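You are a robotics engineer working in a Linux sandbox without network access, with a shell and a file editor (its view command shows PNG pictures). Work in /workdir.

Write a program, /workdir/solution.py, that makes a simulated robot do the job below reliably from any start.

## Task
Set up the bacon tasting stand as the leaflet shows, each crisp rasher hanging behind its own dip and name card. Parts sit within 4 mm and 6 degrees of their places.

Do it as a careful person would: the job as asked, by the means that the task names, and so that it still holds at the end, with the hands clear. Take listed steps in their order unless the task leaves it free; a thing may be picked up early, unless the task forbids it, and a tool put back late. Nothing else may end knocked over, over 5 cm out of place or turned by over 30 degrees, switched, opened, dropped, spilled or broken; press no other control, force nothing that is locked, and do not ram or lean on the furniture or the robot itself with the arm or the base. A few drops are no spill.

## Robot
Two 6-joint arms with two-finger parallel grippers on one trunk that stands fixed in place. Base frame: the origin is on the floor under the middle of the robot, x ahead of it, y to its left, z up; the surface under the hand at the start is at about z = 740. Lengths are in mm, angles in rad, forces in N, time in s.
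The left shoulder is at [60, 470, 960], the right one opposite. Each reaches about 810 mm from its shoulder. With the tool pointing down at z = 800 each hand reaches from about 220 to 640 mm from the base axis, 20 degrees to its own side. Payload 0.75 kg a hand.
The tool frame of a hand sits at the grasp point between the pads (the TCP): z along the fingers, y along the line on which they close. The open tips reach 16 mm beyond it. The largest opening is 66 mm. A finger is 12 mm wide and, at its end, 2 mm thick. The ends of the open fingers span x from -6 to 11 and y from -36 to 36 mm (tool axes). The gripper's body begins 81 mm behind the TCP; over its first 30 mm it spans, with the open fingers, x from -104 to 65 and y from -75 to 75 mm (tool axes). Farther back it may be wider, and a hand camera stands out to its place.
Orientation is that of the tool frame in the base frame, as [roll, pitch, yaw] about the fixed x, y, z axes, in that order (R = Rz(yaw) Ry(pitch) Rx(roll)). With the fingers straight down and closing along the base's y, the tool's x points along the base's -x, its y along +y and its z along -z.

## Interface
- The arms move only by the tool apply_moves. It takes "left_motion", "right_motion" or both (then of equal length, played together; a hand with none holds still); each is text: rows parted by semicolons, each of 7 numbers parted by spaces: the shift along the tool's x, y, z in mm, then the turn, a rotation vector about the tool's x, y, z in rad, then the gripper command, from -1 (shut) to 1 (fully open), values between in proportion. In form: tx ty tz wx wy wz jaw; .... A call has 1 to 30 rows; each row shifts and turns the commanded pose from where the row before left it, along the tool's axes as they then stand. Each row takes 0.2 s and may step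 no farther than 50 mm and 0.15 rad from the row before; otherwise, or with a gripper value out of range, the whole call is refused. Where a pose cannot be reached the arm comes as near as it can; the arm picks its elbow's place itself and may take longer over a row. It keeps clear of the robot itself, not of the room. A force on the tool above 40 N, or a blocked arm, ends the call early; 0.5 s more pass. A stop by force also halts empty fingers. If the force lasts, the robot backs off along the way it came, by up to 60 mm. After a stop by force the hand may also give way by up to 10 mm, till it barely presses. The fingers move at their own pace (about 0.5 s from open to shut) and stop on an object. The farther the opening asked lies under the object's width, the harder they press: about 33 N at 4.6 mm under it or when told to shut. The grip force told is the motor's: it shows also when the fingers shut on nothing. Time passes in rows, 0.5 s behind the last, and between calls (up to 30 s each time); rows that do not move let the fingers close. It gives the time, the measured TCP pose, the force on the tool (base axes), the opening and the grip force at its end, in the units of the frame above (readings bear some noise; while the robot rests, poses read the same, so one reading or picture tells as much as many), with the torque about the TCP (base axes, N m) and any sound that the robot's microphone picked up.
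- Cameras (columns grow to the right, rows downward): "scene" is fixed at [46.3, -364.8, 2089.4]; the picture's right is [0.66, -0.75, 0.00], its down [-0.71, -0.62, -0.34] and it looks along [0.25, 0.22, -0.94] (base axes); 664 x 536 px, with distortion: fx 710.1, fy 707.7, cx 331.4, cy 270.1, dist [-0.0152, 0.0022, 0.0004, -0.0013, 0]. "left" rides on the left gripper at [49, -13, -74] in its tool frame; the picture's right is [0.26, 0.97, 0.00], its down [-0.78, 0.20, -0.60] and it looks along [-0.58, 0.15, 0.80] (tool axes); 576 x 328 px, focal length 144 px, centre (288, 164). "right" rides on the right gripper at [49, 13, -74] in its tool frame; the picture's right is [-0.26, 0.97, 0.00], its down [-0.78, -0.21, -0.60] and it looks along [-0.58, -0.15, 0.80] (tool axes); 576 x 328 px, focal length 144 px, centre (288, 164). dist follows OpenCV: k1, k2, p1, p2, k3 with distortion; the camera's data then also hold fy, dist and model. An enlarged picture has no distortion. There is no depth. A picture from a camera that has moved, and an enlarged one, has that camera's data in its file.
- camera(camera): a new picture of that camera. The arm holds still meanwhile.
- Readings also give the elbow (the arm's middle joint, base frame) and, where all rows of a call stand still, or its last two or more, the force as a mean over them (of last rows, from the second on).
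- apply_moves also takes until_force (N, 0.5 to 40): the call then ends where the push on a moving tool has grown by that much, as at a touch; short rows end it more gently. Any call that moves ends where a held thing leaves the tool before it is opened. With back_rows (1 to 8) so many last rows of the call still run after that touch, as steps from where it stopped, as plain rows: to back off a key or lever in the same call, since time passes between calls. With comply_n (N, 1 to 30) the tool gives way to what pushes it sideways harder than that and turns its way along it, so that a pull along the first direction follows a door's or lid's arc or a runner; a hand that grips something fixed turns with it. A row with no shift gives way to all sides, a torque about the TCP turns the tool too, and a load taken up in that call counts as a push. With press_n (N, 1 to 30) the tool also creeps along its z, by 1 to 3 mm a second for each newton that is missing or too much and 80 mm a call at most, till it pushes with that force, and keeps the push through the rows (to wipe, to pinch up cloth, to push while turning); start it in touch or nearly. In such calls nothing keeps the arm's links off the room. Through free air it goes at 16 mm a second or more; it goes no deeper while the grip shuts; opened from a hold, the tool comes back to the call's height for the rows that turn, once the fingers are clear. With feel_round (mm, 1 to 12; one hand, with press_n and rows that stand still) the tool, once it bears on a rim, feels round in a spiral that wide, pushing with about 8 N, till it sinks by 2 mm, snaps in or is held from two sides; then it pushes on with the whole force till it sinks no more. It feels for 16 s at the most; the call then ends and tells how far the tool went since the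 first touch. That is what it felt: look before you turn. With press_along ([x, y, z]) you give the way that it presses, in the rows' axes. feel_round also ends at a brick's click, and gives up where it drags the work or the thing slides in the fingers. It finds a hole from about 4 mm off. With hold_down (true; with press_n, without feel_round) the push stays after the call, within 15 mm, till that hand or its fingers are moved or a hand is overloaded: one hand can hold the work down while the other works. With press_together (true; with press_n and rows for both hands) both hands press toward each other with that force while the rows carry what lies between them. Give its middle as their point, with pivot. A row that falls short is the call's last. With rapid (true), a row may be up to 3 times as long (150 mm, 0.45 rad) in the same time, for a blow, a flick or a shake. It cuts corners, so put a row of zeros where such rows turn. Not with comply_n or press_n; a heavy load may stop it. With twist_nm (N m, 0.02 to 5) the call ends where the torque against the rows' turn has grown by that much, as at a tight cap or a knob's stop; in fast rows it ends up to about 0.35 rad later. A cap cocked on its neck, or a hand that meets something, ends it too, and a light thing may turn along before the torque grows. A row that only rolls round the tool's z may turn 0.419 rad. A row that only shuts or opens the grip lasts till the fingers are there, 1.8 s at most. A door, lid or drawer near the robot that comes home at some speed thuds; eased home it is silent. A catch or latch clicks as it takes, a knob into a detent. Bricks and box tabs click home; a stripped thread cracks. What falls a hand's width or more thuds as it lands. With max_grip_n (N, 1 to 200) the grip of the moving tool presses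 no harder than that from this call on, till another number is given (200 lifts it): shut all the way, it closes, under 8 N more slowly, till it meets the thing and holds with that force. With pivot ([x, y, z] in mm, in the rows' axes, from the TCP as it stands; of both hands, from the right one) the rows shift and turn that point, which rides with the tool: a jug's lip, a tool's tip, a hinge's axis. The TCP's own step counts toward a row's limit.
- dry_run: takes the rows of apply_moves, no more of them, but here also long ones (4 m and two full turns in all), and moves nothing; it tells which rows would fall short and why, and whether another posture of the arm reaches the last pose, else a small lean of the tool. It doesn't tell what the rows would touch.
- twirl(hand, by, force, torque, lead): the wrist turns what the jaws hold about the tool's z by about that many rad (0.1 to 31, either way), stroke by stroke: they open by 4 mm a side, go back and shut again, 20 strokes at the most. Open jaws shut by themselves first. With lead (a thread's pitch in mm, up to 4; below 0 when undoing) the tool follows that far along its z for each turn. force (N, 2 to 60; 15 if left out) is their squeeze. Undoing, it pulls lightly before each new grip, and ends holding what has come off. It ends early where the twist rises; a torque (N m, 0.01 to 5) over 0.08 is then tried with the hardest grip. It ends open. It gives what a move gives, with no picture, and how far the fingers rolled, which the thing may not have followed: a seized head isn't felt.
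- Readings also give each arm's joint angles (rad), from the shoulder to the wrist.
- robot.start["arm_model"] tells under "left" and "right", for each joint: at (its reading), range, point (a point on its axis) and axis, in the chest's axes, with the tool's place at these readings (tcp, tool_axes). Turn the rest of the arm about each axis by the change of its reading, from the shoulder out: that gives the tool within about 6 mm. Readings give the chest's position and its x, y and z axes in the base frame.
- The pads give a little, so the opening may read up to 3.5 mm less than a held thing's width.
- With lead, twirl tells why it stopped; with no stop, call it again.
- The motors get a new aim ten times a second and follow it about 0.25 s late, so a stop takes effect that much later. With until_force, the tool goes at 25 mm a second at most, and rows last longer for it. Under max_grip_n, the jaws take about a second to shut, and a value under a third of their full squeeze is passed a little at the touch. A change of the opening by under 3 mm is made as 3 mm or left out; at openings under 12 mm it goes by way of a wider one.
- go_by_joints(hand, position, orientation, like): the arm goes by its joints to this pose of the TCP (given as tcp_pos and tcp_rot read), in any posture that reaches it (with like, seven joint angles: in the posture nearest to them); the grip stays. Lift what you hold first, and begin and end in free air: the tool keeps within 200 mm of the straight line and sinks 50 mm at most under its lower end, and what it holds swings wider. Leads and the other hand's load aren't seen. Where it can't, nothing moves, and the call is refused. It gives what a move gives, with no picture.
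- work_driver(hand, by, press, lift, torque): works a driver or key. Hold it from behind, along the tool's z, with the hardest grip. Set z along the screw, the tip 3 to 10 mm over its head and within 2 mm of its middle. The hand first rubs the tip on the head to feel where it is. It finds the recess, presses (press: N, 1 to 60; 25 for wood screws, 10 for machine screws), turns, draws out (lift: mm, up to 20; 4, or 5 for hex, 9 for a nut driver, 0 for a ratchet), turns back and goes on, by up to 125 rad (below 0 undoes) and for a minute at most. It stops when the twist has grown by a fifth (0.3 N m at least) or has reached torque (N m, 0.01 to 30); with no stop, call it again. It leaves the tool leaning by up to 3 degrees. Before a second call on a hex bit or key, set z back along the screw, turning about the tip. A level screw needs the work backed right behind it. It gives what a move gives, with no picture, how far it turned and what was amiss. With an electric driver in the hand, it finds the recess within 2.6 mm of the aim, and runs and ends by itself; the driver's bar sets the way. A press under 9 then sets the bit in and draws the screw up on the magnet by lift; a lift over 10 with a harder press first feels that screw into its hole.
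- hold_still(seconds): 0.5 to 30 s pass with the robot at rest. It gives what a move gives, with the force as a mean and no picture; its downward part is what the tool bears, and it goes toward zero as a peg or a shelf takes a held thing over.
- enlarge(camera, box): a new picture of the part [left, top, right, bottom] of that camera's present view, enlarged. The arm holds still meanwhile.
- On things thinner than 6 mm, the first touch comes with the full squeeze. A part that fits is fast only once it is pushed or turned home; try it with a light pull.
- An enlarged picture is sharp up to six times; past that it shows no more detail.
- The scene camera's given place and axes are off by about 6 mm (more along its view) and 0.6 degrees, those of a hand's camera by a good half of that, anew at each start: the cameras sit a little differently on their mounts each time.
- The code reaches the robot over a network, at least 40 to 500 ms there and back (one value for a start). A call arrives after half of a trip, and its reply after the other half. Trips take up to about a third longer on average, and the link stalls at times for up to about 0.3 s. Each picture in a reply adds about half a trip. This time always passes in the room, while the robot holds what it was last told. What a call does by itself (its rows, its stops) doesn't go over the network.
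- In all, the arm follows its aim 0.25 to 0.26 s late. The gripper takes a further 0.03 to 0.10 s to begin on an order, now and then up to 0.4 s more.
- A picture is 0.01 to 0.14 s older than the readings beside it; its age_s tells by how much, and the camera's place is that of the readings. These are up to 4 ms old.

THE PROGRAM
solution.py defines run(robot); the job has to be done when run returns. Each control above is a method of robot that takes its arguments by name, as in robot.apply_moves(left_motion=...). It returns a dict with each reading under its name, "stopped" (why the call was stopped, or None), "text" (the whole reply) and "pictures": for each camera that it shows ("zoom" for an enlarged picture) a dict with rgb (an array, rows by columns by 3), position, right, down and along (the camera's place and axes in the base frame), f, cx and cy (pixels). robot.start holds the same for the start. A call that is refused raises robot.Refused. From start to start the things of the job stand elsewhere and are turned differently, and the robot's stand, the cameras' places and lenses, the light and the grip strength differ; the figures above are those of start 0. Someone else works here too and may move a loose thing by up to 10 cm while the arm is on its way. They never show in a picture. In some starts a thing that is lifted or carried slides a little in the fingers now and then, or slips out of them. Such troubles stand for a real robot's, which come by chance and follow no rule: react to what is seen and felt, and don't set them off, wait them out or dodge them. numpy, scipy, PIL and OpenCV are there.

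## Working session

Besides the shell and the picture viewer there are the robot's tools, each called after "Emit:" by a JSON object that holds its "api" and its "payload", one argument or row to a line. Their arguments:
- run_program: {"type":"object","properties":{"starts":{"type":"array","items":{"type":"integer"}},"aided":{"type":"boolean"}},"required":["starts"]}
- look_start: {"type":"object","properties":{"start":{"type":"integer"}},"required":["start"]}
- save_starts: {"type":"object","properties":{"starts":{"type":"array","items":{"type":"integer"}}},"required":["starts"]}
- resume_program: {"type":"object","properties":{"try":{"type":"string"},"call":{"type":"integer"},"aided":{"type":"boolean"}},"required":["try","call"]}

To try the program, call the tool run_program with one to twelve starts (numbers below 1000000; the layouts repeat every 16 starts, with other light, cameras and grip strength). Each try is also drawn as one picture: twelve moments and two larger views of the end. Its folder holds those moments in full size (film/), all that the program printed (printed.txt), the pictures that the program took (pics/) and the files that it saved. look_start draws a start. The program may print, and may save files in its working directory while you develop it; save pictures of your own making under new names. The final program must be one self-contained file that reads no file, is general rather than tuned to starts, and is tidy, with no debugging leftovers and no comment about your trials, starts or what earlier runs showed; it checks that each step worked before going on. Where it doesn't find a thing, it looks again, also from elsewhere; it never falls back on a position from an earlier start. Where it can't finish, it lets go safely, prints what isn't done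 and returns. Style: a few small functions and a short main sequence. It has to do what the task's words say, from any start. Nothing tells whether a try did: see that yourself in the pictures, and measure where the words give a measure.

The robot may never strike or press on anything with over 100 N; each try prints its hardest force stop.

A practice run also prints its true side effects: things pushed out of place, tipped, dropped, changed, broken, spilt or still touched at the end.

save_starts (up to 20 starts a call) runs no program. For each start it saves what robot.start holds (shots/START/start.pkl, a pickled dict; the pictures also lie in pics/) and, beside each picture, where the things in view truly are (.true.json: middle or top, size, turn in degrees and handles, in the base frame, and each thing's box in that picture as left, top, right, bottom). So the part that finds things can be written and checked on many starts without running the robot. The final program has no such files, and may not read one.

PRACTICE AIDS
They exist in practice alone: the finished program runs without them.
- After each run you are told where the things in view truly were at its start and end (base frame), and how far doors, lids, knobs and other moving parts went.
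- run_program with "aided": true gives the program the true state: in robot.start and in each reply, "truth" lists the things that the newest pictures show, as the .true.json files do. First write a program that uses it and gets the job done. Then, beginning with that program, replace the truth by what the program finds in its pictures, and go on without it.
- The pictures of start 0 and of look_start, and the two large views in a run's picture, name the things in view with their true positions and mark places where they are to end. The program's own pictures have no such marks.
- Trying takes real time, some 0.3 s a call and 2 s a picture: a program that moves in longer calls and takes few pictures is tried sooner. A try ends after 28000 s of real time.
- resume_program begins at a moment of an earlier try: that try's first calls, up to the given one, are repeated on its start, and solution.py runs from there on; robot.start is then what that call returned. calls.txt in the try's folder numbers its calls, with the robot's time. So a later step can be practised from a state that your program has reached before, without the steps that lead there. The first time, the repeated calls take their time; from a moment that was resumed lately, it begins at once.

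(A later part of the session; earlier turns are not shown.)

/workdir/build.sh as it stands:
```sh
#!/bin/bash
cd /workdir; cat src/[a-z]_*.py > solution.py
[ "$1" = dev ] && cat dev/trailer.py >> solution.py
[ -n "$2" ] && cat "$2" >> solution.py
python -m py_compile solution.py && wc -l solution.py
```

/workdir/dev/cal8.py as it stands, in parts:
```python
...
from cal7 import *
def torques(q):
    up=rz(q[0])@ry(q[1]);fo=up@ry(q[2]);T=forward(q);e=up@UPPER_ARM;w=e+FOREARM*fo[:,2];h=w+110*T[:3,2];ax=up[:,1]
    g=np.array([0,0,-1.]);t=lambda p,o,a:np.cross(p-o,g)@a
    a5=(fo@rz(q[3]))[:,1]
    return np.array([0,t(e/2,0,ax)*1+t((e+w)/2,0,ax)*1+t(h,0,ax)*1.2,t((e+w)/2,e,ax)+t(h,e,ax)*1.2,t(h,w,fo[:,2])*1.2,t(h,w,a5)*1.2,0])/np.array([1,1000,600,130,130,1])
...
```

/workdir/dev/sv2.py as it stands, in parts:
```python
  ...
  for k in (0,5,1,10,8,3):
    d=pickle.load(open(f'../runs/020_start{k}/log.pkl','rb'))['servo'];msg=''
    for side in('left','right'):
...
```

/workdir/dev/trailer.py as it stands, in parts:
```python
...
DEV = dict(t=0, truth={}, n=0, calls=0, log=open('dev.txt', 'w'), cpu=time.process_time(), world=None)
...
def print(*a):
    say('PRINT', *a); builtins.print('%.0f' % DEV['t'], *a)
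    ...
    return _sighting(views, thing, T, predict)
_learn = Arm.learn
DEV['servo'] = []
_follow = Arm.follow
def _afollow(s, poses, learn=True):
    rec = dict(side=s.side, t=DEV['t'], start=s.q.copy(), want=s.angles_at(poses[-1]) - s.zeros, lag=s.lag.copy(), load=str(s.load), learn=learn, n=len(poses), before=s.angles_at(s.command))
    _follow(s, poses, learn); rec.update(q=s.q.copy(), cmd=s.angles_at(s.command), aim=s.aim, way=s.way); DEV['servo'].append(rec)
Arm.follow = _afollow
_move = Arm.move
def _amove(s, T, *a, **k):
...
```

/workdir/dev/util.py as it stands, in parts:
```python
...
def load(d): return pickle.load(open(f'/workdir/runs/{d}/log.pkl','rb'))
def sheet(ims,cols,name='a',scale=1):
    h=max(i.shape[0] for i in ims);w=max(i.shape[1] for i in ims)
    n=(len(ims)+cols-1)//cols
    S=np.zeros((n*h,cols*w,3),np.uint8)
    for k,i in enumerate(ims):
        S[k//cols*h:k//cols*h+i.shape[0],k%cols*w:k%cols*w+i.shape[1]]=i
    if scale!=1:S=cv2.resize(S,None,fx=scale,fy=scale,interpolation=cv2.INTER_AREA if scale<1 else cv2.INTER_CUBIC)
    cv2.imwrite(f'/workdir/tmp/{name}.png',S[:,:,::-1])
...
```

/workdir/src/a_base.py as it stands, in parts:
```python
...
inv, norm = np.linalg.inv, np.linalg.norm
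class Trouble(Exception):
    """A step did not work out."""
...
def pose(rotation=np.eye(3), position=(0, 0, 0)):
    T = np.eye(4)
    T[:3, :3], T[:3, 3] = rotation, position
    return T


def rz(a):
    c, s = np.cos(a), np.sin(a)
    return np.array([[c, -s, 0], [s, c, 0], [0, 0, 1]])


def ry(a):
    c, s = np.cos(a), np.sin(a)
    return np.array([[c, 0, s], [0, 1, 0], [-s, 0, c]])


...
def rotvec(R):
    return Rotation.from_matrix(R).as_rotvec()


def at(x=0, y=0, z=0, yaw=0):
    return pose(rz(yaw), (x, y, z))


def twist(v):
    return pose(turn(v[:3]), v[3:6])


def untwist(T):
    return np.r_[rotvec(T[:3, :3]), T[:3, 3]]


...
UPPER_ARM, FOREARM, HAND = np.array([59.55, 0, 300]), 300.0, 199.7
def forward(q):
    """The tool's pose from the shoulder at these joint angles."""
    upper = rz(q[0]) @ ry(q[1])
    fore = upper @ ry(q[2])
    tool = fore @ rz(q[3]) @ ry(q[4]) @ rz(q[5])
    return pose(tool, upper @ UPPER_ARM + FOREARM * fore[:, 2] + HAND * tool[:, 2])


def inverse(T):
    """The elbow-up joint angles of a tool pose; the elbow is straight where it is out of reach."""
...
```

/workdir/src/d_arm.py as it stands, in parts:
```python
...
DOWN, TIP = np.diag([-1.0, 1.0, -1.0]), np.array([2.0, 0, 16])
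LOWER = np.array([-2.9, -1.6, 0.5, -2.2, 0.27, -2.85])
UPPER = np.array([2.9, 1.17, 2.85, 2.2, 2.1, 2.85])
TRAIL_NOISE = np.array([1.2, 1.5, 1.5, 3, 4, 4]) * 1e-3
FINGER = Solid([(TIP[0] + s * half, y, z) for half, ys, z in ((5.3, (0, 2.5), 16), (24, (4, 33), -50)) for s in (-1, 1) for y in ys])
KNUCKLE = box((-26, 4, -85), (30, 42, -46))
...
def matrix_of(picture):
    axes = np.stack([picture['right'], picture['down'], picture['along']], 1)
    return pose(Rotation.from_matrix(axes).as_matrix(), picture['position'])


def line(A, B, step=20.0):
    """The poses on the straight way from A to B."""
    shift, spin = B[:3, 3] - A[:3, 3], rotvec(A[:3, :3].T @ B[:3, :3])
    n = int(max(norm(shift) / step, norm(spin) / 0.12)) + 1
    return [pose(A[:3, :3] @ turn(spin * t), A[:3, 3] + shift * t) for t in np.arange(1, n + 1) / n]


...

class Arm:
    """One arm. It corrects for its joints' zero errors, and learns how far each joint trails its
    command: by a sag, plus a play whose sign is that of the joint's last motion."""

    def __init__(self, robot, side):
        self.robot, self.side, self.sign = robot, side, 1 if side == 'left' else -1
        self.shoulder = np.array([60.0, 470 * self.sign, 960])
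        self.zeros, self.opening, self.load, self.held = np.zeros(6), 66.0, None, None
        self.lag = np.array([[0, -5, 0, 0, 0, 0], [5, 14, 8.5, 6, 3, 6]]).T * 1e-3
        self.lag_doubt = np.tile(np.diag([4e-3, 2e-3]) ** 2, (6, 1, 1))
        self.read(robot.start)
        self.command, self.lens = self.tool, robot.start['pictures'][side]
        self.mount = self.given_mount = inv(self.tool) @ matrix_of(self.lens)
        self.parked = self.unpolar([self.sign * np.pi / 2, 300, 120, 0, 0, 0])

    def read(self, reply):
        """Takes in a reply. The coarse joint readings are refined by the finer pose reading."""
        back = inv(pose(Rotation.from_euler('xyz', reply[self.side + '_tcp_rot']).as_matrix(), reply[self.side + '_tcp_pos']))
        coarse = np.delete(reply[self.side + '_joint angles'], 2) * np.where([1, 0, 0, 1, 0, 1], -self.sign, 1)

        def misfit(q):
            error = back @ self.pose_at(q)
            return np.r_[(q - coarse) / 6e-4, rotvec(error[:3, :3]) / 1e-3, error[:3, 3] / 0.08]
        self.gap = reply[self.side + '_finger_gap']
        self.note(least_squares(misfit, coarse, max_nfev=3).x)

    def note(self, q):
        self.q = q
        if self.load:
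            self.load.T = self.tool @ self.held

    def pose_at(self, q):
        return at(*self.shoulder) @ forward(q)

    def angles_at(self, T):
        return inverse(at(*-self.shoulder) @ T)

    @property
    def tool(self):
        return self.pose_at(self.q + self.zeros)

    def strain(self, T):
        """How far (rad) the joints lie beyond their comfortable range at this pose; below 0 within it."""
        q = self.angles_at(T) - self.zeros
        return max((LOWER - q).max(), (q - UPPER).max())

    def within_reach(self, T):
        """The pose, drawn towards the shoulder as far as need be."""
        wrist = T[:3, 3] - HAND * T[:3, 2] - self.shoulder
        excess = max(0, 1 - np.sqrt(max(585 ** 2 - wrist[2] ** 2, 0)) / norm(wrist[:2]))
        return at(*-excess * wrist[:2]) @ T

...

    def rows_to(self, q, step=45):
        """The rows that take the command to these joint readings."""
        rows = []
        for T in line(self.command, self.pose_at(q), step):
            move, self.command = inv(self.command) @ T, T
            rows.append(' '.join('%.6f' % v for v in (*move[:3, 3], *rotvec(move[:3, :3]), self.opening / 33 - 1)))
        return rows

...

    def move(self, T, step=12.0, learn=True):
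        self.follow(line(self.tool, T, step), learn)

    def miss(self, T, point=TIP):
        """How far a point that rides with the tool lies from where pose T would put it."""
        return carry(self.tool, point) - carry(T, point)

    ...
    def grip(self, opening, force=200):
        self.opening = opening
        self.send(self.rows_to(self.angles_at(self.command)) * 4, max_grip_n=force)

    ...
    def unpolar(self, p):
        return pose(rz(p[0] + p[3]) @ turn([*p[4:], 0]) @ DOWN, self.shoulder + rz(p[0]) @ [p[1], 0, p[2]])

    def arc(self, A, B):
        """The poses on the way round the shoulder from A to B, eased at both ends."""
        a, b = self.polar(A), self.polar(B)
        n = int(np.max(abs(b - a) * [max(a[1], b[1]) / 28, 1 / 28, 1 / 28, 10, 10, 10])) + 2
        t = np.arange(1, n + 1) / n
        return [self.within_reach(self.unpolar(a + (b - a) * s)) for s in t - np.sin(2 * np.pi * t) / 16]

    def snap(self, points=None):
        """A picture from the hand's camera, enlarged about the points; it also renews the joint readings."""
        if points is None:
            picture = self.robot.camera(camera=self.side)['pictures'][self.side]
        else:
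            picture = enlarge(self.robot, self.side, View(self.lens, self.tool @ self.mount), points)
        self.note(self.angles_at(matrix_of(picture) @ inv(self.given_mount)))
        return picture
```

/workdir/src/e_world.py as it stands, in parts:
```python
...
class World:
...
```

```bash
cd /workdir/dev; cat > sv3.py <<'E'
from lib import *
src=open('cal8.py').read();exec(src[src.index('def torques'):src.index('MODELS')])
np.set_printoptions(precision=1,suppress=True,linewidth=220)
for k in (0,5,1,10,8,3):
    d=pickle.load(open(f'../runs/020_start{k}/log.pkl','rb'))['servo']
    for side in('left','right'):
        R=[r for r in d if r['side']==side and r['learn'] and r['t']<(620 if k==0 else 930 if k==1 else 9999)]
        T0=forward(R[0]['start']);A=[forward(r['aim']) for r in R];Q=np.array([r['q'] for r in R]);W=np.array([r['way'] for r in R]);G=np.array([torques(q) for q in Q])
        use=np.array([(r['q']-r['start'])*r['way']>.002 for r in R]);L=np.array([('cup' in r['load'])*1. for r in R])[:,None]
        def res(x,free):
            E=T0@twist(x[:6]*free*[1e-3,1e-3,1e-3,1,1,1])@inv(T0)
            tr=(np.array([inverse(E@a) for a in A])-Q)*1e3
            return tr-(x[6:12]*G+W*(x[12:18]+x[18:24]*abs(G))+x[24:30]*(1-free)+L*G*x[30:36])
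        for free in(0,1):
            r=least_squares(lambda x:np.r_[res(x,free)[use],x*.03],np.zeros(36),loss='soft_l1',f_scale=2);e=res(r.x,free);x=r.x
            print(k,side[0],len(R),'res',np.array([1.48*np.median(abs(e[use[:,j],j])) for j in range(6)]),*(['E',x[:6],'tilt0',rotvec(T0[:3,:3].T@DOWN)*1e3,'\n        sag',x[6:12],'play',x[12:18],x[18:24],'load',x[30:36]] if free else []))
E
python sv3.py
```

```text
0 l 87 res [4.4 3.2 6.  7.1 5.3 7.8]
0 l 87 res [3.3 2.5 3.7 3.1 3.6 4.2] E [  6.5 -21.3   1.8  -2.3  -1.3  -8.4] tilt0 [  5.8 -19.8  -1.9] 
        sag [ -0.  -18.4 -14.4 -13.6  -6.4   0. ] play [ 3.1  1.3 10.4  2.2  7.2  4.3] [ 0.  12.  -7.9 -7.5 -5.  -0. ] load [ 0.  -1.6  1.   0.6 -1.8  0. ]
0 r 29 res [3.8 2.6 6.4 6.1 6.2 6.7]
0 r 29 res [1.7 2.1 2.2 2.5 2.6 3.9] E [-22.9 -11.8   0.3   1.1  -0.1 -10.7] tilt0 [-18.5 -12.7   9.9] 
        sag [  0.  -20.  -14.7  10.9 -12.6   0. ] play [ 2.8  2.4 12.1  2.8  7.3  3.5] [  0.   10.9  -2.4  13.9 -12.4  -0. ] load [ 0.  -2.9  9.1  0.4 -5.8  0. ]
5 l 84 res [2.  4.2 5.6 7.3 7.4 4.8]
5 l 84 res [1.9 3.2 5.7 3.6 6.2 3.7] E [  7.2 -16.1   1.1  -0.4   0.4  -4.6] tilt0 [ 12.1 -16.2  -2. ] 
        sag [ -0.  -20.3 -15.7  -8.7  -3.9   0. ] play [2.5 2.2 8.7 1.  4.5 3.9] [-0.  10.8 -5.9  0.8 -1.5  0. ] load [-0.  -3.  14.3 -5.4  1.2  0. ]
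5 r 50 res [3.6 4.8 7.4 7.8 4.2 8.1]
5 r 50 res [2.8 3.1 4.4 3.4 2.8 4.4] E [-19.6 -13.8  -0.3  -0.5  -0.1  -9.6] tilt0 [-18.1 -13.9   6. ] 
        sag [ -0.  -19.1  -9.4 -16.1  -6.6   0. ] play [ 3.2  5.  10.2 -0.2  4.5  4.7] [ 0.   7.5 -5.7  3.6  1.7 -0. ] load [ -0.   -4.9   1.7 106.9 -36.2   0. ]
1 l 121 res [ 4.4  7.3  9.2 12.4  4.8  7.4]
1 l 121 res [3.2 4.9 6.1 3.4 3.8 4.9] E [ 11.8 -18.    0.6   0.2  -1.5  -8.4] tilt0 [ 12.3 -17.2  -1.4] 
        sag [ -0.  -18.3 -16.   -3.9  -4.5  -0. ] play [4.5 5.6 6.  2.6 3.4 3.2] [ 0.   7.  -2.7 -2.6  0.3 -0. ] load [ -0.   -7.6  11.6 -24.   -7.3   0. ]
1 r 44 res [3.4 5.3 6.6 4.5 5.7 2.5]
1 r 44 res [1.6 3.7 5.3 2.8 3.6 3.3] E [-21.5 -11.1   1.   -0.9   2.1 -11.1] tilt0 [-17.3 -11.4   8.3] 
        sag [  0.  -18.2  -9.  -26.8 -16.6  -0. ] play [ 1.4 11.  25.  -0.1  5.5  1.9] [  0.    2.9 -31.  -19.4 -18.6   0. ] load [ -0.    0.6 -13.4 -32.    6.1   0. ]
10 l 131 res [3.  5.  9.5 8.6 5.3 6.5]
10 l 131 res [1.4 3.  4.  3.  4.3 2.9] E [ 12.2 -17.2   1.6  -0.3  -1.7  -8.3] tilt0 [ 13.6 -17.8  -4.1] 
        sag [ -0.  -19.7 -11.9  -6.6  -9.4   0. ] play [ 3.4  6.8 -0.3  0.6  5.8  4.1] [-0.   6.4  8.6  2.3 -2.8 -0. ] load [-0.  -3.   1.9 -2.5 -1.4  0. ]
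10 r 51 res [4.2 3.9 6.  8.8 4.7 5.9]
10 r 51 res [1.9 1.9 4.6 1.9 4.2 3.5] E [-17.4 -15.4  -1.2   0.1   0.7  -8.8] tilt0 [-15.5 -15.1   5.1] 
        sag [  0.  -20.1 -11.3 -16.8  -1.4  -0. ] play [ 2.4  3.5 11.8 -1.7  3.3  1.8] [ 0.  10.4 -8.   5.2  1.7 -0. ] load [ 0.  -3.3  3.  12.1  4.1  0. ]
8 l 89 res [2.6 3.6 8.1 8.1 6.  5.4]
8 l 89 res [2.3 3.6 7.7 4.2 6.2 5.1] E [ 10.5 -13.4   0.2   0.4   0.8  -6.2] tilt0 [ 17.4 -13.   -4.4] 
        sag [ -0.  -19.7  -4.6 -12.  -13.6   0. ] play [ 3.9  6.2 26.7  1.1  7.1  4. ] [ -0.    6.5 -32.8   1.5   1.1   0. ] load [ 0.  -2.3 -3.7  0.7  8.6  0. ]
8 r 56 res [ 2.8  2.7 10.4 11.6  5.6  5.1]
8 r 56 res [2.1 2.3 4.9 2.6 3.7 1.7] E [-17.1 -13.6   2.2  -1.8   1.9  -9.3] tilt0 [-16.3 -12.8   6.3] 
        sag [ -0.  -19.6  -9.7 -14.9 -11.    0. ] play [ 3.2  6.8 -4.4  1.4  4.6  1.2] [  0.    7.3   5.2 -16.4  -2.7   0. ] load [  0.   -2.7   2.2  -6.  -14.8   0. ]
3 l 139 res [2.8 3.9 4.6 9.6 5.2 5. ]
3 l 139 res [2.4 2.9 3.9 3.3 3.6 2.7] E [ 13.5 -20.8   4.4  -1.8  -2.   -8.7] tilt0 [ 12.8 -18.8  -1.7] 
        sag [ -0.  -22.2  -9.6  -2.8  -5.7   0. ] play [4.3 1.1 6.7 1.5 4.6 3.3] [ 0.  11.2 -0.5 10.4 -0.8  0. ] load [ 0.  -0.8 -2.   2.  -5.6  0. ]
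3 r 55 res [4.1 3.5 2.3 8.9 3.8 5.7]
3 r 55 res [2.9 2.  2.4 2.3 3.  3.8] E [-17.8 -17.1  -4.   -1.1   0.5 -10.7] tilt0 [-16.6 -14.9   7.4] 
        sag [  0.  -19.8 -13.2 -14.   -0.7  -0. ] play [ 2.   3.3  8.7 -0.5  6.5  3.3] [-0.   8.7 -2.6  2.4 -3.8  0. ] load [  0.   -2.8  -3.9  25.8 -12.3   0. ]
```

```bash
cd /workdir/dev; cat > sv4.py <<'E'
from lib import *
np.set_printoptions(precision=1,suppress=True,linewidth=220)
def levers(q):
    "per joint: moments of unit weights at the elbow, forearm, hand z, hand x (m)"
    up=rz(q[0])@ry(q[1]);fo=up@ry(q[2]);T=forward(q)
    ax=np.array([[0,0,1],up[:,1],up[:,1],fo[:,2],(fo@rz(q[3]))[:,1],T[:3,2]])
    links=np.array([up@UPPER_ARM/300,fo[:,2],T[:3,2],T[:3,0]])
    M=ax@np.cross(links,[0,0,-1.]).T
    M[2:,0]=0;M[3:,1]=0
    return M
D=[]
for k in (0,5,1,10,8,3):
    d=pickle.load(open(f'../runs/020_start{k}/log.pkl','rb'))['servo']
    for side in('left','right'):
        R=[r for r in d if r['side']==side and r['t']<(620 if k==0 else 930 if k==1 else 9999)]
        D.append(dict(k=k,side=side,R=R,T0=forward(R[0]['start']),A=[forward(r['aim']) for r in R],Q=np.array([r['q'] for r in R]),W=np.array([r['way'] for r in R]),
          M=np.array([levers(r['q']) for r in R]),use=np.array([((r['q']-r['start'])*r['way']>.002)&r['learn'] for r in R]),L=np.array([('cup' in r['load'])*1. for r in R])[:,None],n=np.array([r['n'] for r in R])))
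for d in D:
    d['tr0']=(np.array([inverse(a) for a in d['A']])-d['Q'])*1e3
    d['J']=np.stack([(np.array([inverse(d['T0']@twist(e*[1e-3,1e-3,1e-3,1,1,1])@inv(d['T0'])@a) for a in d['A']])-d['Q'])*1e3-d['tr0'] for e in np.eye(6)],-1)
def model(x,d):
    S=x[:24].reshape(6,4);sag=np.einsum('njk,jk->nj',d['M'],S)
    return sag,x[24:30]+x[30:36]*abs(sag)
def res(x,i):
    d=D[i];sag,play=model(x,d);tr=d['tr0']+d['J']@x[42+6*i:48+6*i]
    return tr-(sag*(1+d['L']*x[36:42])+d['W']*play)
if __name__=='__main__':
  for name,sel in (('all',lambda d:d['n']>0),('short',lambda d:d['n']<9),('long',lambda d:d['n']>=9)):
    r=least_squares(lambda x:np.concatenate([res(x,i)[d['use']&sel(d)[:,None]] for i,d in enumerate(D)]+[x*.03]),np.r_[-np.ones(24),np.zeros(18+72)],loss='soft_l1',f_scale=2);x=r.x
    print(name);print(x[:24].reshape(6,4),'\nplay',x[24:30],x[30:36]*100,'load%',x[36:42]*100)
    E=np.vstack([res(x,i) for i in range(12)]);U=np.vstack([d['use']&sel(d)[:,None] for d in D]);print('res',[round(1.48*np.median(abs(E[U[:,j],j])),1) for j in range(6)])
    if name=='all':
      pickle.dump(x,open('/workdir/tmp/sv4.pkl','wb'))
      for i,d in enumerate(D):
        q=d['R'][0]['start'];sag=np.einsum('jk,jk->j',levers(q),x[:24].reshape(6,4))*1e-3
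        print(d['k'],d['side'][0],x[42+6*i:48+6*i],'model',untwist(inv(d['T0'])@forward(q+sag))*[1e3,1e3,1e3,1,1,1],'down',rotvec(d['T0'][:3,:3].T@DOWN)*1e3)
E
python sv4.py
```

```text
all
[[  0.    0.    0.    0. ]
 [-15.6  -7.5  -1.5   3. ]
 [ -0.   -8.7  -2.1   0.4]
 [ -0.    0.   -4.3   2.2]
 [  0.   -0.   -5.8   1.6]
 [ -0.   -0.   -0.   -2.1]] 
play [3.2 4.3 9.7 0.6 5.5 3.3] [ -0.   45.3 -55.2  54.9 -20.9  44.9] load% [  -0.    10.4  -22.8   61.1   21.3 -322.9]
res [np.float64(2.4), np.float64(3.2), np.float64(5.5), np.float64(3.8), np.float64(4.3), np.float64(3.8)]
0 l [  6.8 -20.6   1.9  -2.   -1.2  -8.2] model [  8.7 -23.9   0.1  -1.4  -0.4  -8.6] down [  5.8 -19.8  -1.9]
0 r [-22.5 -11.1   0.8   1.    0.  -10.3] model [-23.1 -14.9   0.2  -0.1  -0.6 -11. ] down [-18.5 -12.7   9.9]
5 l [  6.6 -14.2   0.4  -0.2   0.3  -3.9] model [ 12.6 -18.3  -0.1  -0.3   0.1  -6.8] down [ 12.1 -16.2  -2. ]
5 r [-18.3 -13.9  -0.6  -0.8  -0.   -9.2] model [-21.1 -18.2  -0.   -0.8   0.5 -11.1] down [-18.1 -13.9   6. ]
1 l [ 12.2 -17.    0.4   0.3  -1.7  -8.3] model [ 15.  -19.8   0.2  -1.3  -0.8  -8.5] down [ 12.3 -17.2  -1.4]
1 r [-23.2 -12.    1.7  -1.4   2.2 -11.5] model [-23.6 -14.9  -0.3  -1.3   1.7 -11.5] down [-17.3 -11.4   8.3]
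10 l [ 11.6 -16.6   1.8  -0.4  -1.8  -7.8] model [ 14.8 -19.8   0.1  -0.7  -0.2  -8.4] down [ 13.6 -17.8  -4.1]
10 r [-16.8 -14.8  -1.1  -0.    0.7  -8.2] model [-19.5 -17.7  -0.2  -1.    0.7  -9.9] down [-15.5 -15.1   5.1]
8 l [ 2.5 -5.5  1.2  0.7  1.4 -2.4] model [ 20.4 -18.   -0.   -0.7  -0.3 -10.5] down [ 17.4 -13.   -4.4]
8 r [-17.7 -14.2   1.9  -1.9   2.   -9.3] model [-20.  -17.8  -0.2  -1.1   0.9 -10.3] down [-16.3 -12.8   6.3]
3 l [ 12.4 -19.1   4.2  -2.   -2.2  -7.5] model [ 13.4 -21.7   0.2  -1.6  -0.8  -8.9] down [ 12.8 -18.8  -1.7]
3 r [-15.9 -15.9  -3.3  -1.1   0.3  -9.7] model [-21.2 -18.2  -0.2  -1.2   1.  -11.2] down [-16.6 -14.9   7.4]
short
[[  0.    0.    0.    0. ]
 [-20.7  -2.5  -0.9   3.2]
 [  0.   -8.   -3.4  -0.1]
 [  0.   -0.   -6.7   2.4]
 [  0.   -0.   -5.9   1. ]
 [ -0.    0.    0.    4.1]] 
play [ 4.4  4.1 10.1  0.6  5.8  3.6] [ -0.   47.2 -62.9  57.2 -49.4 -73.4] load% [  -0.    10.2  -32.4   -7.5   45.7 -144.4]
res [np.float64(1.9), np.float64(2.8), np.float64(5.1), np.float64(3.8), np.float64(4.4), np.float64(3.6)]
long
[[  0.    0.    0.    0. ]
 [ -9.9  -8.8  -2.8   1.7]
 [  0.   -4.    7.5   6.1]
 [  0.    0.  -10.8   0.5]
 [ -0.   -0.   -7.6   0.8]
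 [ -0.   -0.    0.   -2. ]] 
play [ 2.4  8.4 -2.1  1.1  5.   2.9] [ -0.   11.3  76.4 -29.  -18.9 120.3] load% [   0.    15.3   11.3   38.8   64.  -655.9]
res [np.float64(2.5), np.float64(3.5), np.float64(4.7), np.float64(3.5), np.float64(3.3), np.float64(3.9)]
```

```bash
cd /workdir/dev; cat plot.py | head -20; cat > sv5.py <<'E'
from sv4 import *
x=pickle.load(open('/workdir/tmp/sv4.pkl','rb'))
ims=[]
for i in (4,6,10):
    d=D[i];sag,play=model(x,d);tr=d['tr0']+d['J']@x[42+6*i:48+6*i]-sag
    for j in range(6):
        im=np.full((300,520,3),255,np.uint8);u=d['use'][:,j];q=d['Q'][:,j];lo,hi=np.percentile(q[u],[4,96])
        for v in(-20,-10,0,10,20):cv2.line(im,(0,150-v*6),(520,150-v*6),(200,200,200))
        for a,b,w,n in zip(q[u],tr[u,j],d['W'][u,j],d['n'][u]):cv2.circle(im,(int(10+500*(a-lo)/(hi-lo)),int(150-6*b)),3,(255,0,0) if w>0 else (0,0,255),-1 if n<9 else 1)
        cv2.putText(im,'%d j%d %.2f..%.2f'%(d['k'],j+1,lo,hi),(4,14),0,.5,(0,0,0));ims.append(im)
sheet([ims[c*6+r] for r in range(6) for c in range(3)],3,scale=.9)
E
python sv5.py
```

```text
from util import *
def plot(series,title='',w=420,h=260):
    im=np.full((h,w,3),255,np.uint8);A=np.concatenate([np.ravel(s) for s in series]);lo,hi=A.min()-1e-9,A.max()+1e-9
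    cols=[(255,0,0),(0,0,255),(0,150,0),(200,120,0),(150,0,150),(0,150,150)]
    for s,c in zip(series,cols):
        P=np.stack([np.linspace(10,w-10,len(s)),h-10-(np.array(s)-lo)/(hi-lo)*(h-35)],1).astype(np.int32)
        cv2.polylines(im,[P],False,c,1,cv2.LINE_AA)
        for p in P:cv2.circle(im,tuple(p),2,c,-1)
    cv2.putText(im,'%s [%.1f..%.1f]'%(title,lo,hi),(5,15),0,.5,(0,0,0),1);return im
```

View /workdir/tmp/a.png

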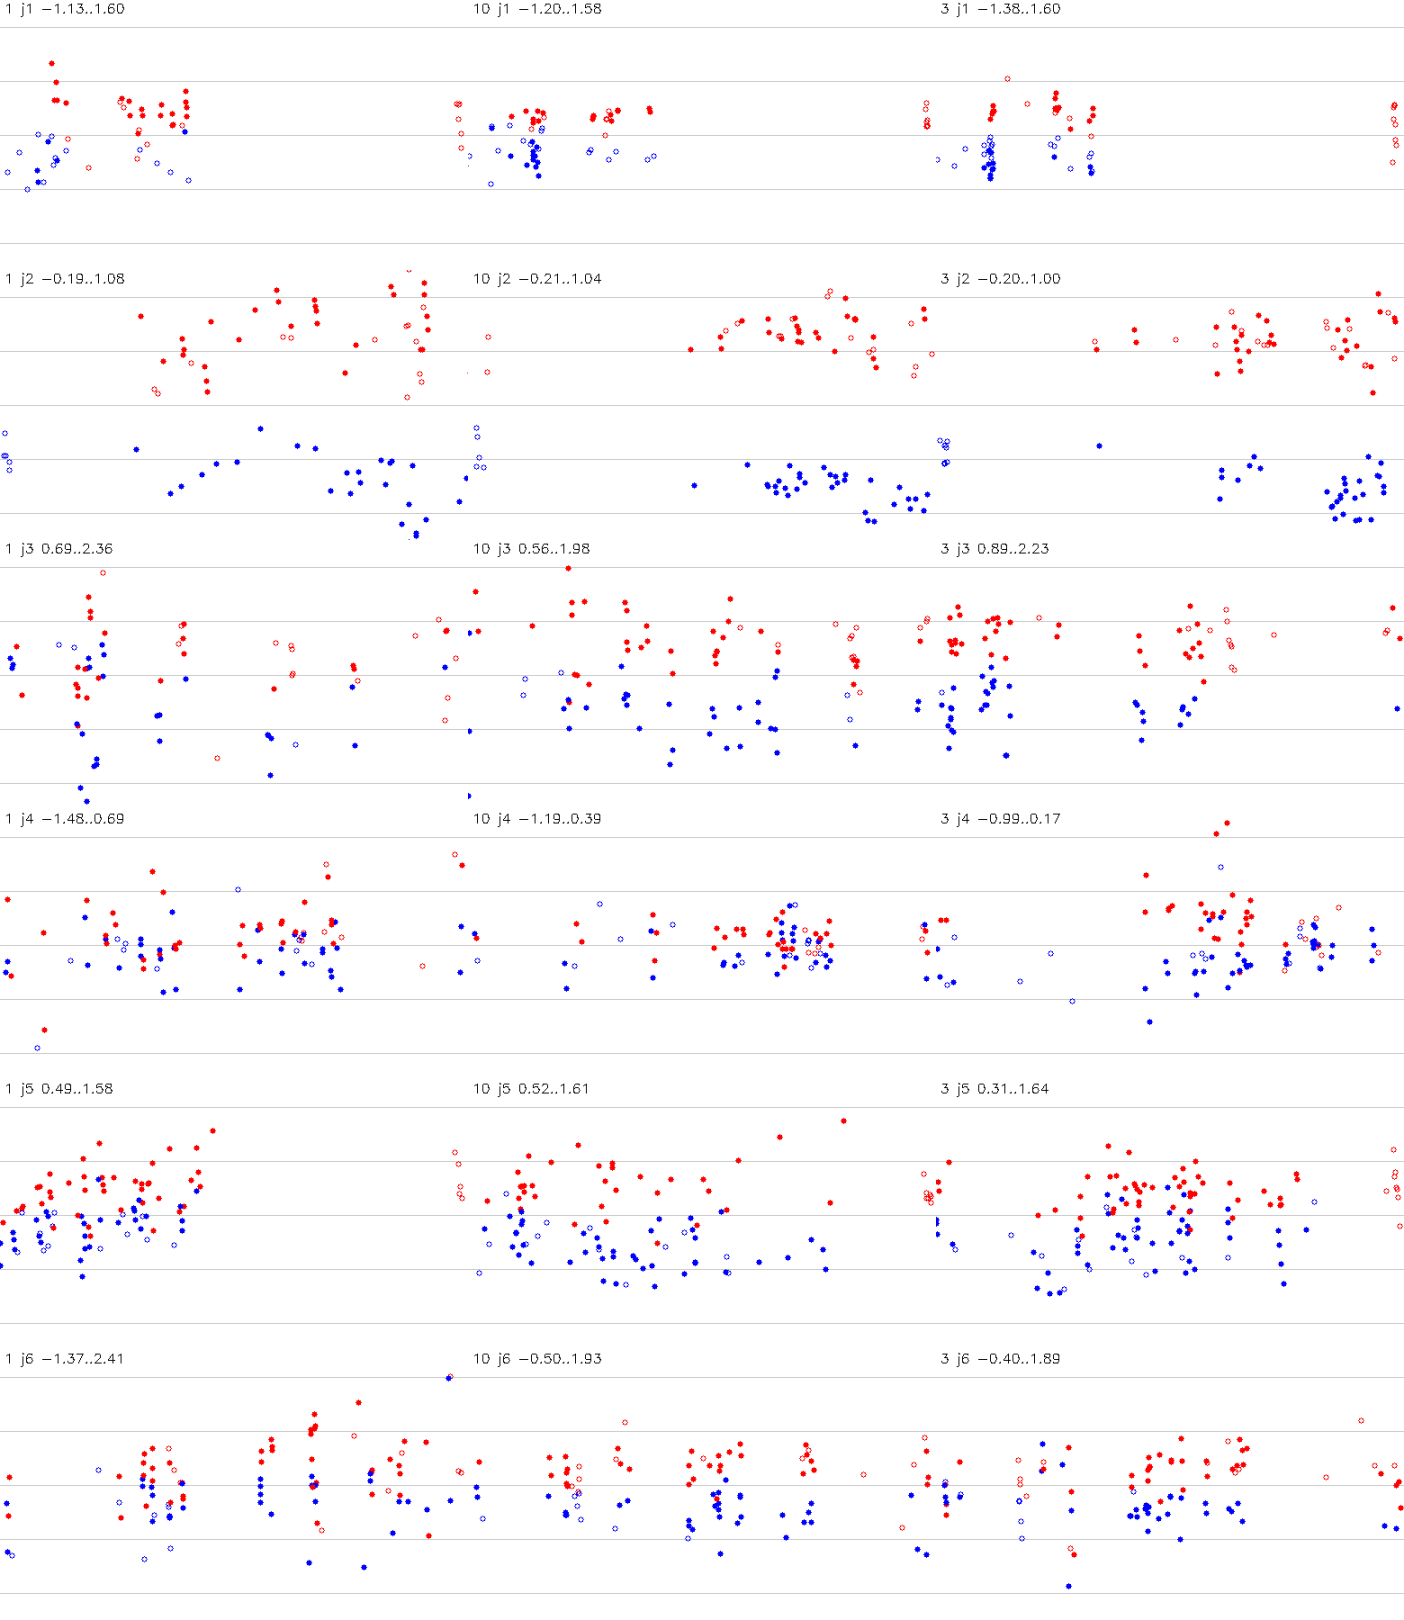

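```bash
cd /workdir/dev; cat > sv6.py <<'E'
from sv4 import *
from plot import plot
x=pickle.load(open('/workdir/tmp/sv4.pkl','rb'))
F=np.arange(2,700,.5);ims=[]
for j in range(6):
    P=0*F;P2=0*F;C=[]
    for i,d in enumerate(D):
        e=np.clip(res(x,i)[:,j],-12,12);u=d['use'][:,j];q=d['Q'][u,j];t=np.array([r['t'] for r in d['R']])[u];w=d['W'][u,j];e=e[u]-e[u].mean()
        P+=abs(np.exp(1j*F[:,None]*q)@e)**2/len(e);P2+=abs(np.exp(1j*F[:,None]*q)@(e*w))**2/len(e)
        for a in range(len(e)):
            for b in range(a):C.append((abs(q[a]-q[b])*1e3,t[a]-t[b],w[a]*w[b],e[a]-e[b]))
    C=np.array(C);print('joint',j+1,'peak',F[P.argmax()],round(P.max()/P.mean(),1),F[P2.argmax()],round(P2.max()/P2.mean(),1))
    for same in(1,-1):
      for near in (1,0):
        print('   same' if same>0 else '   opp ','soon' if near else 'late',[round(C[m,3].std(),1) if m.sum()>5 else 0 for lo,hi in((0,2),(2,5),(5,10),(10,20),(20,40),(40,80),(80,200),(200,3000)) for m in [(C[:,0]>=lo)&(C[:,0]<hi)&(C[:,2]==same)&((C[:,1]<25)==near)]].__repr__().replace('np.float64',''))
E
python sv6.py
```

```text
joint 1 peak 4.5 2.4 108.5 2.1
   same soon [(1.4), (2.9), (2.9), (2.8), (3.0), (2.7), (3.0), (3.6)]
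   same late [(3.3), (4.2), (4.2), (4.4), (4.0), (3.5), (4.0), (4.2)]
   opp  soon [(1.4), (3.7), (2.6), (2.4), (3.5), (2.1), (3.6), (4.1)]
   opp  late [(2.4), (2.7), (2.9), (4.4), (3.2), (3.6), (4.4), (4.2)]
joint 2 peak 408.0 2.3 196.0 2.9
   same soon [(2.5), (2.3), (3.5), (3.8), (3.6), (3.9), (4.4), (4.8)]
   same late [(4.3), (5.0), (5.7), (5.1), (6.1), (5.8), (5.5), (5.7)]
   opp  soon [(3.5), (2.7), (4.1), (4.3), (4.5), (3.6), (4.1), (4.6)]
   opp  late [(6.0), (4.8), (5.1), (5.3), (5.8), (5.4), (5.2), (5.5)]
joint 3 peak 86.5 2.4 2.0 3.3
   same soon [(5.0), (3.6), (4.9), (4.9), (6.0), (5.9), (6.5), (6.1)]
   same late [(6.4), (6.3), (7.2), (7.3), (8.1), (8.5), (7.7), (7.7)]
   opp  soon [(6.6), (6.9), (8.1), (7.9), (9.9), (7.8), (5.9), (7.7)]
   opp  late [(9.8), (6.8), (9.1), (7.6), (8.9), (8.2), (8.3), (8.6)]
joint 4 peak 9.5 2.1 52.5 2.3
   same soon [(3.7), (3.8), (4.1), (5.8), (5.2), (5.9), (5.3), (6.2)]
   same late [(5.1), (5.5), (5.9), (4.9), (4.6), (5.8), (5.5), (6.5)]
   opp  soon [(6.3), (5.8), (5.4), (7.0), (6.4), (6.5), (6.2), (7.2)]
   opp  late [(6.0), (6.4), (5.4), (5.0), (5.3), (6.4), (5.8), (6.6)]
joint 5 peak 8.5 2.5 2.0 2.7
   same soon [(2.3), (3.5), (5.0), (6.2), (5.3), (5.6), (4.9), (5.5)]
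   same late [(4.8), (4.9), (4.8), (6.1), (5.5), (6.0), (6.1), (6.5)]
   opp  soon [(5.4), (4.5), (5.5), (6.9), (5.5), (6.0), (6.2), (6.5)]
   opp  late [(5.7), (6.2), (6.8), (6.6), (6.2), (6.6), (6.2), (6.7)]
joint 6 peak 174.5 2.5 155.5 2.3
   same soon [(1.7), (3.3), (4.9), (6.8), (6.0), (5.5), (6.5), (6.2)]
   same late [(3.1), (3.6), (4.0), (5.6), (5.6), (5.8), (5.5), (6.4)]
   opp  soon [(4.2), (4.3), (5.0), (6.7), (5.5), (7.7), (5.6), (6.2)]
   opp  late [(5.9), (5.4), (5.3), (4.5), (5.6), (5.4), (5.7), (6.4)]
```

```bash
cd /workdir/dev; cat > sv7.py <<'E'
from sv4 import *
x=pickle.load(open('/workdir/tmp/sv4.pkl','rb'))
F=np.arange(20,1200,.25)
for j in range(6):
    msg=''
    for i,d in enumerate(D):
        if d['side']=='right':continue
        e=np.clip(res(x,i)[:,j],-12,12);u=d['use'][:,j];q=d['Q'][u,j];w=d['W'][u,j];e=e[u]-e[u].mean();e=e-w*(e*w).mean()
        P=abs(np.exp(1j*F[:,None]*q)@e)**2/len(e)**2*2/e.var();P2=abs(np.exp(1j*F[:,None]*q)@(e*w))**2/len(e)**2*2/e.var()
        msg+=' | n%d %.0f %.2f, %.0f %.2f'%(len(e),F[P.argmax()],P.max(),F[P2.argmax()],P2.max())
    print(j+1,msg)
E
python sv7.py
```

```text
1  | n31 374 0.38, 200 0.46 | n36 391 0.36, 290 0.36 | n54 1002 0.23, 988 0.34 | n60 1010 0.23, 100 0.21 | n37 152 0.46, 182 0.54 | n62 38 0.27, 274 0.18
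2  | n55 944 0.16, 172 0.35 | n51 31 0.24, 67 0.21 | n76 115 0.19, 289 0.28 | n83 728 0.16, 120 0.12 | n57 815 0.29, 196 0.39 | n87 76 0.14, 590 0.12
3  | n53 37 0.27, 588 0.24 | n47 34 0.33, 690 0.28 | n74 107 0.32, 424 0.17 | n87 44 0.13, 926 0.18 | n48 86 0.35, 24 0.34 | n88 65 0.22, 219 0.24
4  | n49 146 0.31, 512 0.30 | n51 378 0.27, 544 0.27 | n84 981 0.14, 577 0.16 | n83 384 0.13, 20 0.18 | n58 646 0.21, 40 0.27 | n93 157 0.15, 531 0.18
5  | n65 460 0.25, 346 0.16 | n62 220 0.23, 350 0.34 | n91 877 0.14, 119 0.16 | n98 254 0.22, 517 0.13 | n63 70 0.23, 145 0.19 | n116 139 0.14, 154 0.11
6  | n55 101 0.32, 54 0.23 | n58 231 0.22, 773 0.28 | n96 174 0.26, 154 0.18 | n88 213 0.18, 1121 0.25 | n55 38 0.27, 902 0.31 | n94 557 0.14, 76 0.14
```

```bash
cd /workdir/dev; cat > sv8.py <<'E'
from sv4 import *
from scipy.optimize import minimize
x=pickle.load(open('/workdir/tmp/sv4.pkl','rb'))
S=np.array([[0,0,0,0],[-17,-6,-1.5,2],[0,-8.5,-2.5,0],[0,0,-5.5,2],[0,0,-5.5,2],[0,0,0,0]])
for i,d in enumerate(D):
    d['sag']=np.einsum('njk,jk->nj',d['M'],S);d['tr']=d['tr0']+d['J']@x[42+6*i:48+6*i];d['dq']=np.array([r['want']-r['start'] for r in d['R']])*1e3
    d['learn']=np.array([r['learn'] for r in d['R']])
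def sim(p,j):
    play,slope,gb,gp,L,opp=p;out=[]
    for d in D:
        b=s=pw=pl=0
        for tr,sag,w,dq,u,ln in zip(d['tr'][:,j],d['sag'][:,j],d['W'][:,j],d['dq'][:,j],d['use'][:,j],d['learn']):
            e=tr-(sag+w*(play+pl+slope*abs(sag))+b);k=np.exp(-abs(dq)/abs(L))*(1 if w==pw else opp)
            if u:out.append((e-k*s,abs(dq)))
            if ln and w:
                c=np.clip(e,-12,12);b+=gb*c;pl+=gp*c*w;s=e-(gb+gp)*c;pw=w
            elif w:s=0
    return np.array(out)
for j in range(6):
    p0=[[4,4,6,2,4.5,3.5][j],.45*(j==1),.15,.05,15,.3]
    r=minimize(lambda p:np.sqrt(1+sim(p,j)[:,0]**2).mean(),p0,method='Nelder-Mead',options=dict(maxfev=400))
    for p in(p0,r.x):
        o=sim(p,j);print(j+1,np.round(p,2).tolist(),'small %.1f big %.1f'%tuple(1.48*np.median(abs(o[m,0])) for m in(o[:,1]<10,o[:,1]>=10)),'cost %.2f'%np.sqrt(1+o[:,0]**2).mean())
E
python sv8.py
```

```text
1 [4.0, 0.0, 0.15, 0.05, 15.0, 0.3] small 2.2 big 2.8 cost 2.66
1 [2.67, 0.0, -0.01, 0.01, 22.32, 0.36] small 2.1 big 2.3 cost 2.44
2 [4.0, 0.45, 0.15, 0.05, 15.0, 0.3] small 3.0 big 3.3 cost 4.05
2 [6.07, 0.4, 0.16, 0.01, 0.03, 0.63] small 2.6 big 3.2 cost 3.93
3 [6.0, 0.0, 0.15, 0.05, 15.0, 0.3] small 3.6 big 4.8 cost 7.62
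3 [7.8, -0.39, 0.21, 0.15, -2.3, -1.86] small 3.4 big 4.9 cost 7.43
4 [2.0, 0.0, 0.15, 0.05, 15.0, 0.3] small 3.2 big 4.2 cost 4.77
4 [1.5, -0.0, 0.03, 0.1, 5.36, -0.13] small 3.0 big 4.3 cost 4.61
5 [4.5, 0.0, 0.15, 0.05, 15.0, 0.3] small 5.2 big 4.3 cost 7.52
5 [4.28, 0.01, 0.14, 0.05, 0.28, 0.04] small 3.9 big 4.3 cost 7.28
6 [3.5, 0.0, 0.15, 0.05, 15.0, 0.3] small 4.5 big 4.6 cost 11.77
6 [2.57, -0.02, 0.01, 0.01, 2.78, 1.18] small 3.0 big 4.1 cost 11.47
```

```bash
cd /workdir; python - <<'E'
import re
s=open('src/d_arm.py').read()
s=s.replace("TRAIL_NOISE = np.array([1.2, 1.5, 1.5, 3, 4, 4]) * 1e-3\n","""SAG = np.array([[0, -17, 0, 0, 0, 0], [0, -6.5, -9, 0, 0, 0], [0, -1.5, -2.5, 0, -5.5, 0]]) * 1e-3
PLAY = np.array([3, 6, 6, 2, 4.5, 3]) * 1e-3
""")
s=s.replace('''def line(A, B''','''def sag(q):
    """How far each joint's command must lead it to bear the upper arm, the forearm and the hand."""
    return np.sin(q[1] + np.array([0.2, q[2], q[2] + q[4]])) @ SAG


def line(A, B''')
a=s.index('class Arm:');b=s.index('    def within_reach')
s=s[:a]+'''class Arm:
    """One arm. It corrects for the errors of its footing and its joints' zeros, and for how far each
    joint trails its command: by a sag, plus a play whose sign is that of the joint's last motion."""

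    def __init__(self, robot, side):
        self.robot, self.side, self.sign = robot, side, 1 if side == 'left' else -1
        self.shoulder = np.array([60.0, 470 * self.sign, 960])
        self.footing, self.zeros, self.bias, self.play = at(*self.shoulder), np.zeros(6), np.zeros(6), PLAY.copy()
        self.opening, self.load, self.held, self.origin = 66.0, None, None, None
        self.read(robot.start)
        self.command, self.lens = self.q + 0.9 * sag(self.q), robot.start['pictures'][side]
        self.mount = self.given_mount = inv(self.tool) @ matrix_of(self.lens)
        self.parked = self.unpolar([self.sign * np.pi / 2, 300, 120, 0, 0, 0])

    def read(self, reply):
        """Takes in a reply. The coarse joint readings are refined by the finer pose reading."""
        told = pose(Rotation.from_euler('xyz', reply[self.side + '_tcp_rot']).as_matrix(), reply[self.side + '_tcp_pos'] - self.shoulder)
        coarse = np.delete(reply[self.side + '_joint angles'], 2) * np.where([1, 0, 0, 1, 0, 1], -self.sign, 1)
        self.gap = reply[self.side + '_finger_gap']
        self.note(least_squares(lambda q: np.r_[(q - coarse) / 6e-4, untwist(inv(told) @ forward(q)) / np.repeat([1e-3, .08], 3)],
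                                coarse, max_nfev=3).x)

    def note(self, q):
        self.q = q
        if self.load:
            self.load.T = self.tool @ self.held

    @property
    def tool(self):
        return self.footing @ forward(self.q + self.zeros)

    def angles_at(self, T):
        """What the joints read when the tool is truly at this pose."""
        return inverse(inv(self.footing) @ T) - self.zeros

    def strain(self, T):
        """How far (rad) the joints lie beyond their comfortable range at this pose; below 0 within it."""
        q = self.angles_at(T)
        return max((LOWER - q).max(), (q - UPPER).max())

'''+s[b:]
a=s.index('    def rows_to');b=s.index('    def move(self')
s=s[:a]+'''    def rows_to(self, q):
        """The rows that take the command to these joint angles."""
        poses = [forward(self.command)] + line(forward(self.command), forward(q), 45)
        self.command = q
        return [' '.join('%.6f' % v for v in (*np.roll(untwist(inv(A) @ B), 3), self.opening / 33 - 1)) for A, B in zip(poses, poses[1:])]

    def send(self, rows, **options):
        for i in range(0, len(rows), 30):
            reply = self.robot.apply_moves(**{self.side + '_motion': ';'.join(rows[i:i + 30])}, **options)
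            self.read(reply)
            if reply['stopped']:
                self.command = self.q
                raise Trouble('the %s arm was stopped: %s' % (self.side, reply['stopped']))

    def follow(self, poses, learn=True):
        """Moves through the poses and then slackens, so that friction holds the joints still."""
        rows, last, way = [], self.q, np.zeros(6)
        for q in map(self.angles_at, poses):
            moving = abs(q - last) > 1e-3
            way, last = np.where(moving, np.sign(q - last), way), np.where(moving, q, last)
            slack, lead = q + sag(q) + self.bias, way * (self.play + np.eye(6)[1] * 0.4 * abs(sag(q)))
            rows += self.rows_to(slack + lead)
        for share in np.linspace(1, 0, 4):
            rows += self.rows_to(slack + share * lead)
        self.aim, self.way = slack + lead, way
        self.send(rows)
        short = np.clip(q - self.q, -0.012, 0.012) * abs(way) * learn
        self.bias, self.play = self.bias + 0.25 * short, self.play + 0.08 * way * short

'''+s[b:]
s=s.replace("self.send(self.rows_to(self.angles_at(self.command)) * 4, max_grip_n=force)","self.send(self.rows_to(self.command) * 4, max_grip_n=force)")
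s=s.replace("self.note(self.angles_at(matrix_of(picture) @ inv(self.given_mount)))","self.note(inverse(at(*-self.shoulder) @ matrix_of(picture) @ inv(self.given_mount)))")
open('src/d_arm.py','w').write(s)
t=open('dev/trailer.py').read()
a=t.index('_learn = Arm.learn');b=t.index('_move = Arm.move')
t=t[:a]+'''DEV['servo'] = []
_follow = Arm.follow
def _afollow(s, poses, learn=True):
    rec = dict(side=s.side, t=DEV['t'], start=s.q.copy(), want=s.angles_at(poses[-1]), lag=np.c_[s.bias, s.play], load=str(s.load), learn=learn, n=len(poses), before=s.command)
    _follow(s, poses, learn); rec.update(q=s.q.copy(), cmd=s.command, aim=s.aim, way=s.way); DEV['servo'].append(rec)
Arm.follow = _afollow
'''+t[b:]
open('dev/trailer.py','w').write(t)
E
cat > dev/p_servo.py <<'E'

def _run(robot):
    w=World(robot);arm=w.arms[int(robot.start['left_tcp_pos'][0]*10)%2];rng=np.random.default_rng(1);log=[]
    def go(T,method,extra):
        poses=line(arm.tool,T,6);rows,last,way=[],arm.q,np.zeros(6)
        for q in map(arm.angles_at,poses):
            moving=abs(q-last)>1e-3
            way,last=np.where(moving,np.sign(q-last),way),np.where(moving,q,last)
            play=PLAY+np.eye(6)[1]*.4*abs(sag(q));slack,lead=q+sag(q)+extra,way*play
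            rows+=arm.rows_to(slack+lead*(method not in('dither','dither1')))
        if method=='slack':
            for s in np.linspace(1,0,4):rows+=arm.rows_to(slack+s*lead)
        if method=='hold':
            for s in range(4):rows+=arm.rows_to(slack+lead)
        if method=='long':
            for s in [1]*6+[.5,0]:rows+=arm.rows_to(slack+s*lead)
        if method=='dither':
            for s in(1.6,-1.4,1.2,-1,.8,-.5,0):rows+=arm.rows_to(slack+s*(play+.002));rows+=arm.rows_to(slack+s*(play+.002))
        if method=='dither1':
            for s in(2.4,-2.2,2,-1.8,1.6,-1.4,1.2,-1,.5,0):rows+=arm.rows_to(slack+s*(play+.002))
        start=arm.q;arm.send(rows);log.append(dict(method=method,start=start,want=q,q=arm.q,way=way,extra=extra,miss=arm.miss(T),t=DEV['t']))
        return q-arm.q,way
    for radius in(380,500):
        home=arm.unpolar([-arm.sign*.3,radius,20,.4,0,-.1]);arm.follow(arm.arc(arm.tool,home))
        for k in range(5):
            T=at(*rng.uniform(-25,25,3))@home
            for method in('slack','hold','long','dither','dither1'):
                arm.move(at(0,0,25)@T);extra=np.zeros(6)
                for i in range(4):
                    e,way=go(T,method,extra);log[-1]['i']=i;extra=extra+e*(.9 if 'dither' in method else .6)
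    pickle.dump(log,open('servo.pkl','wb'))
E
./build.sh dev dev/p_servo.py
```

```text
1373 solution.py
```

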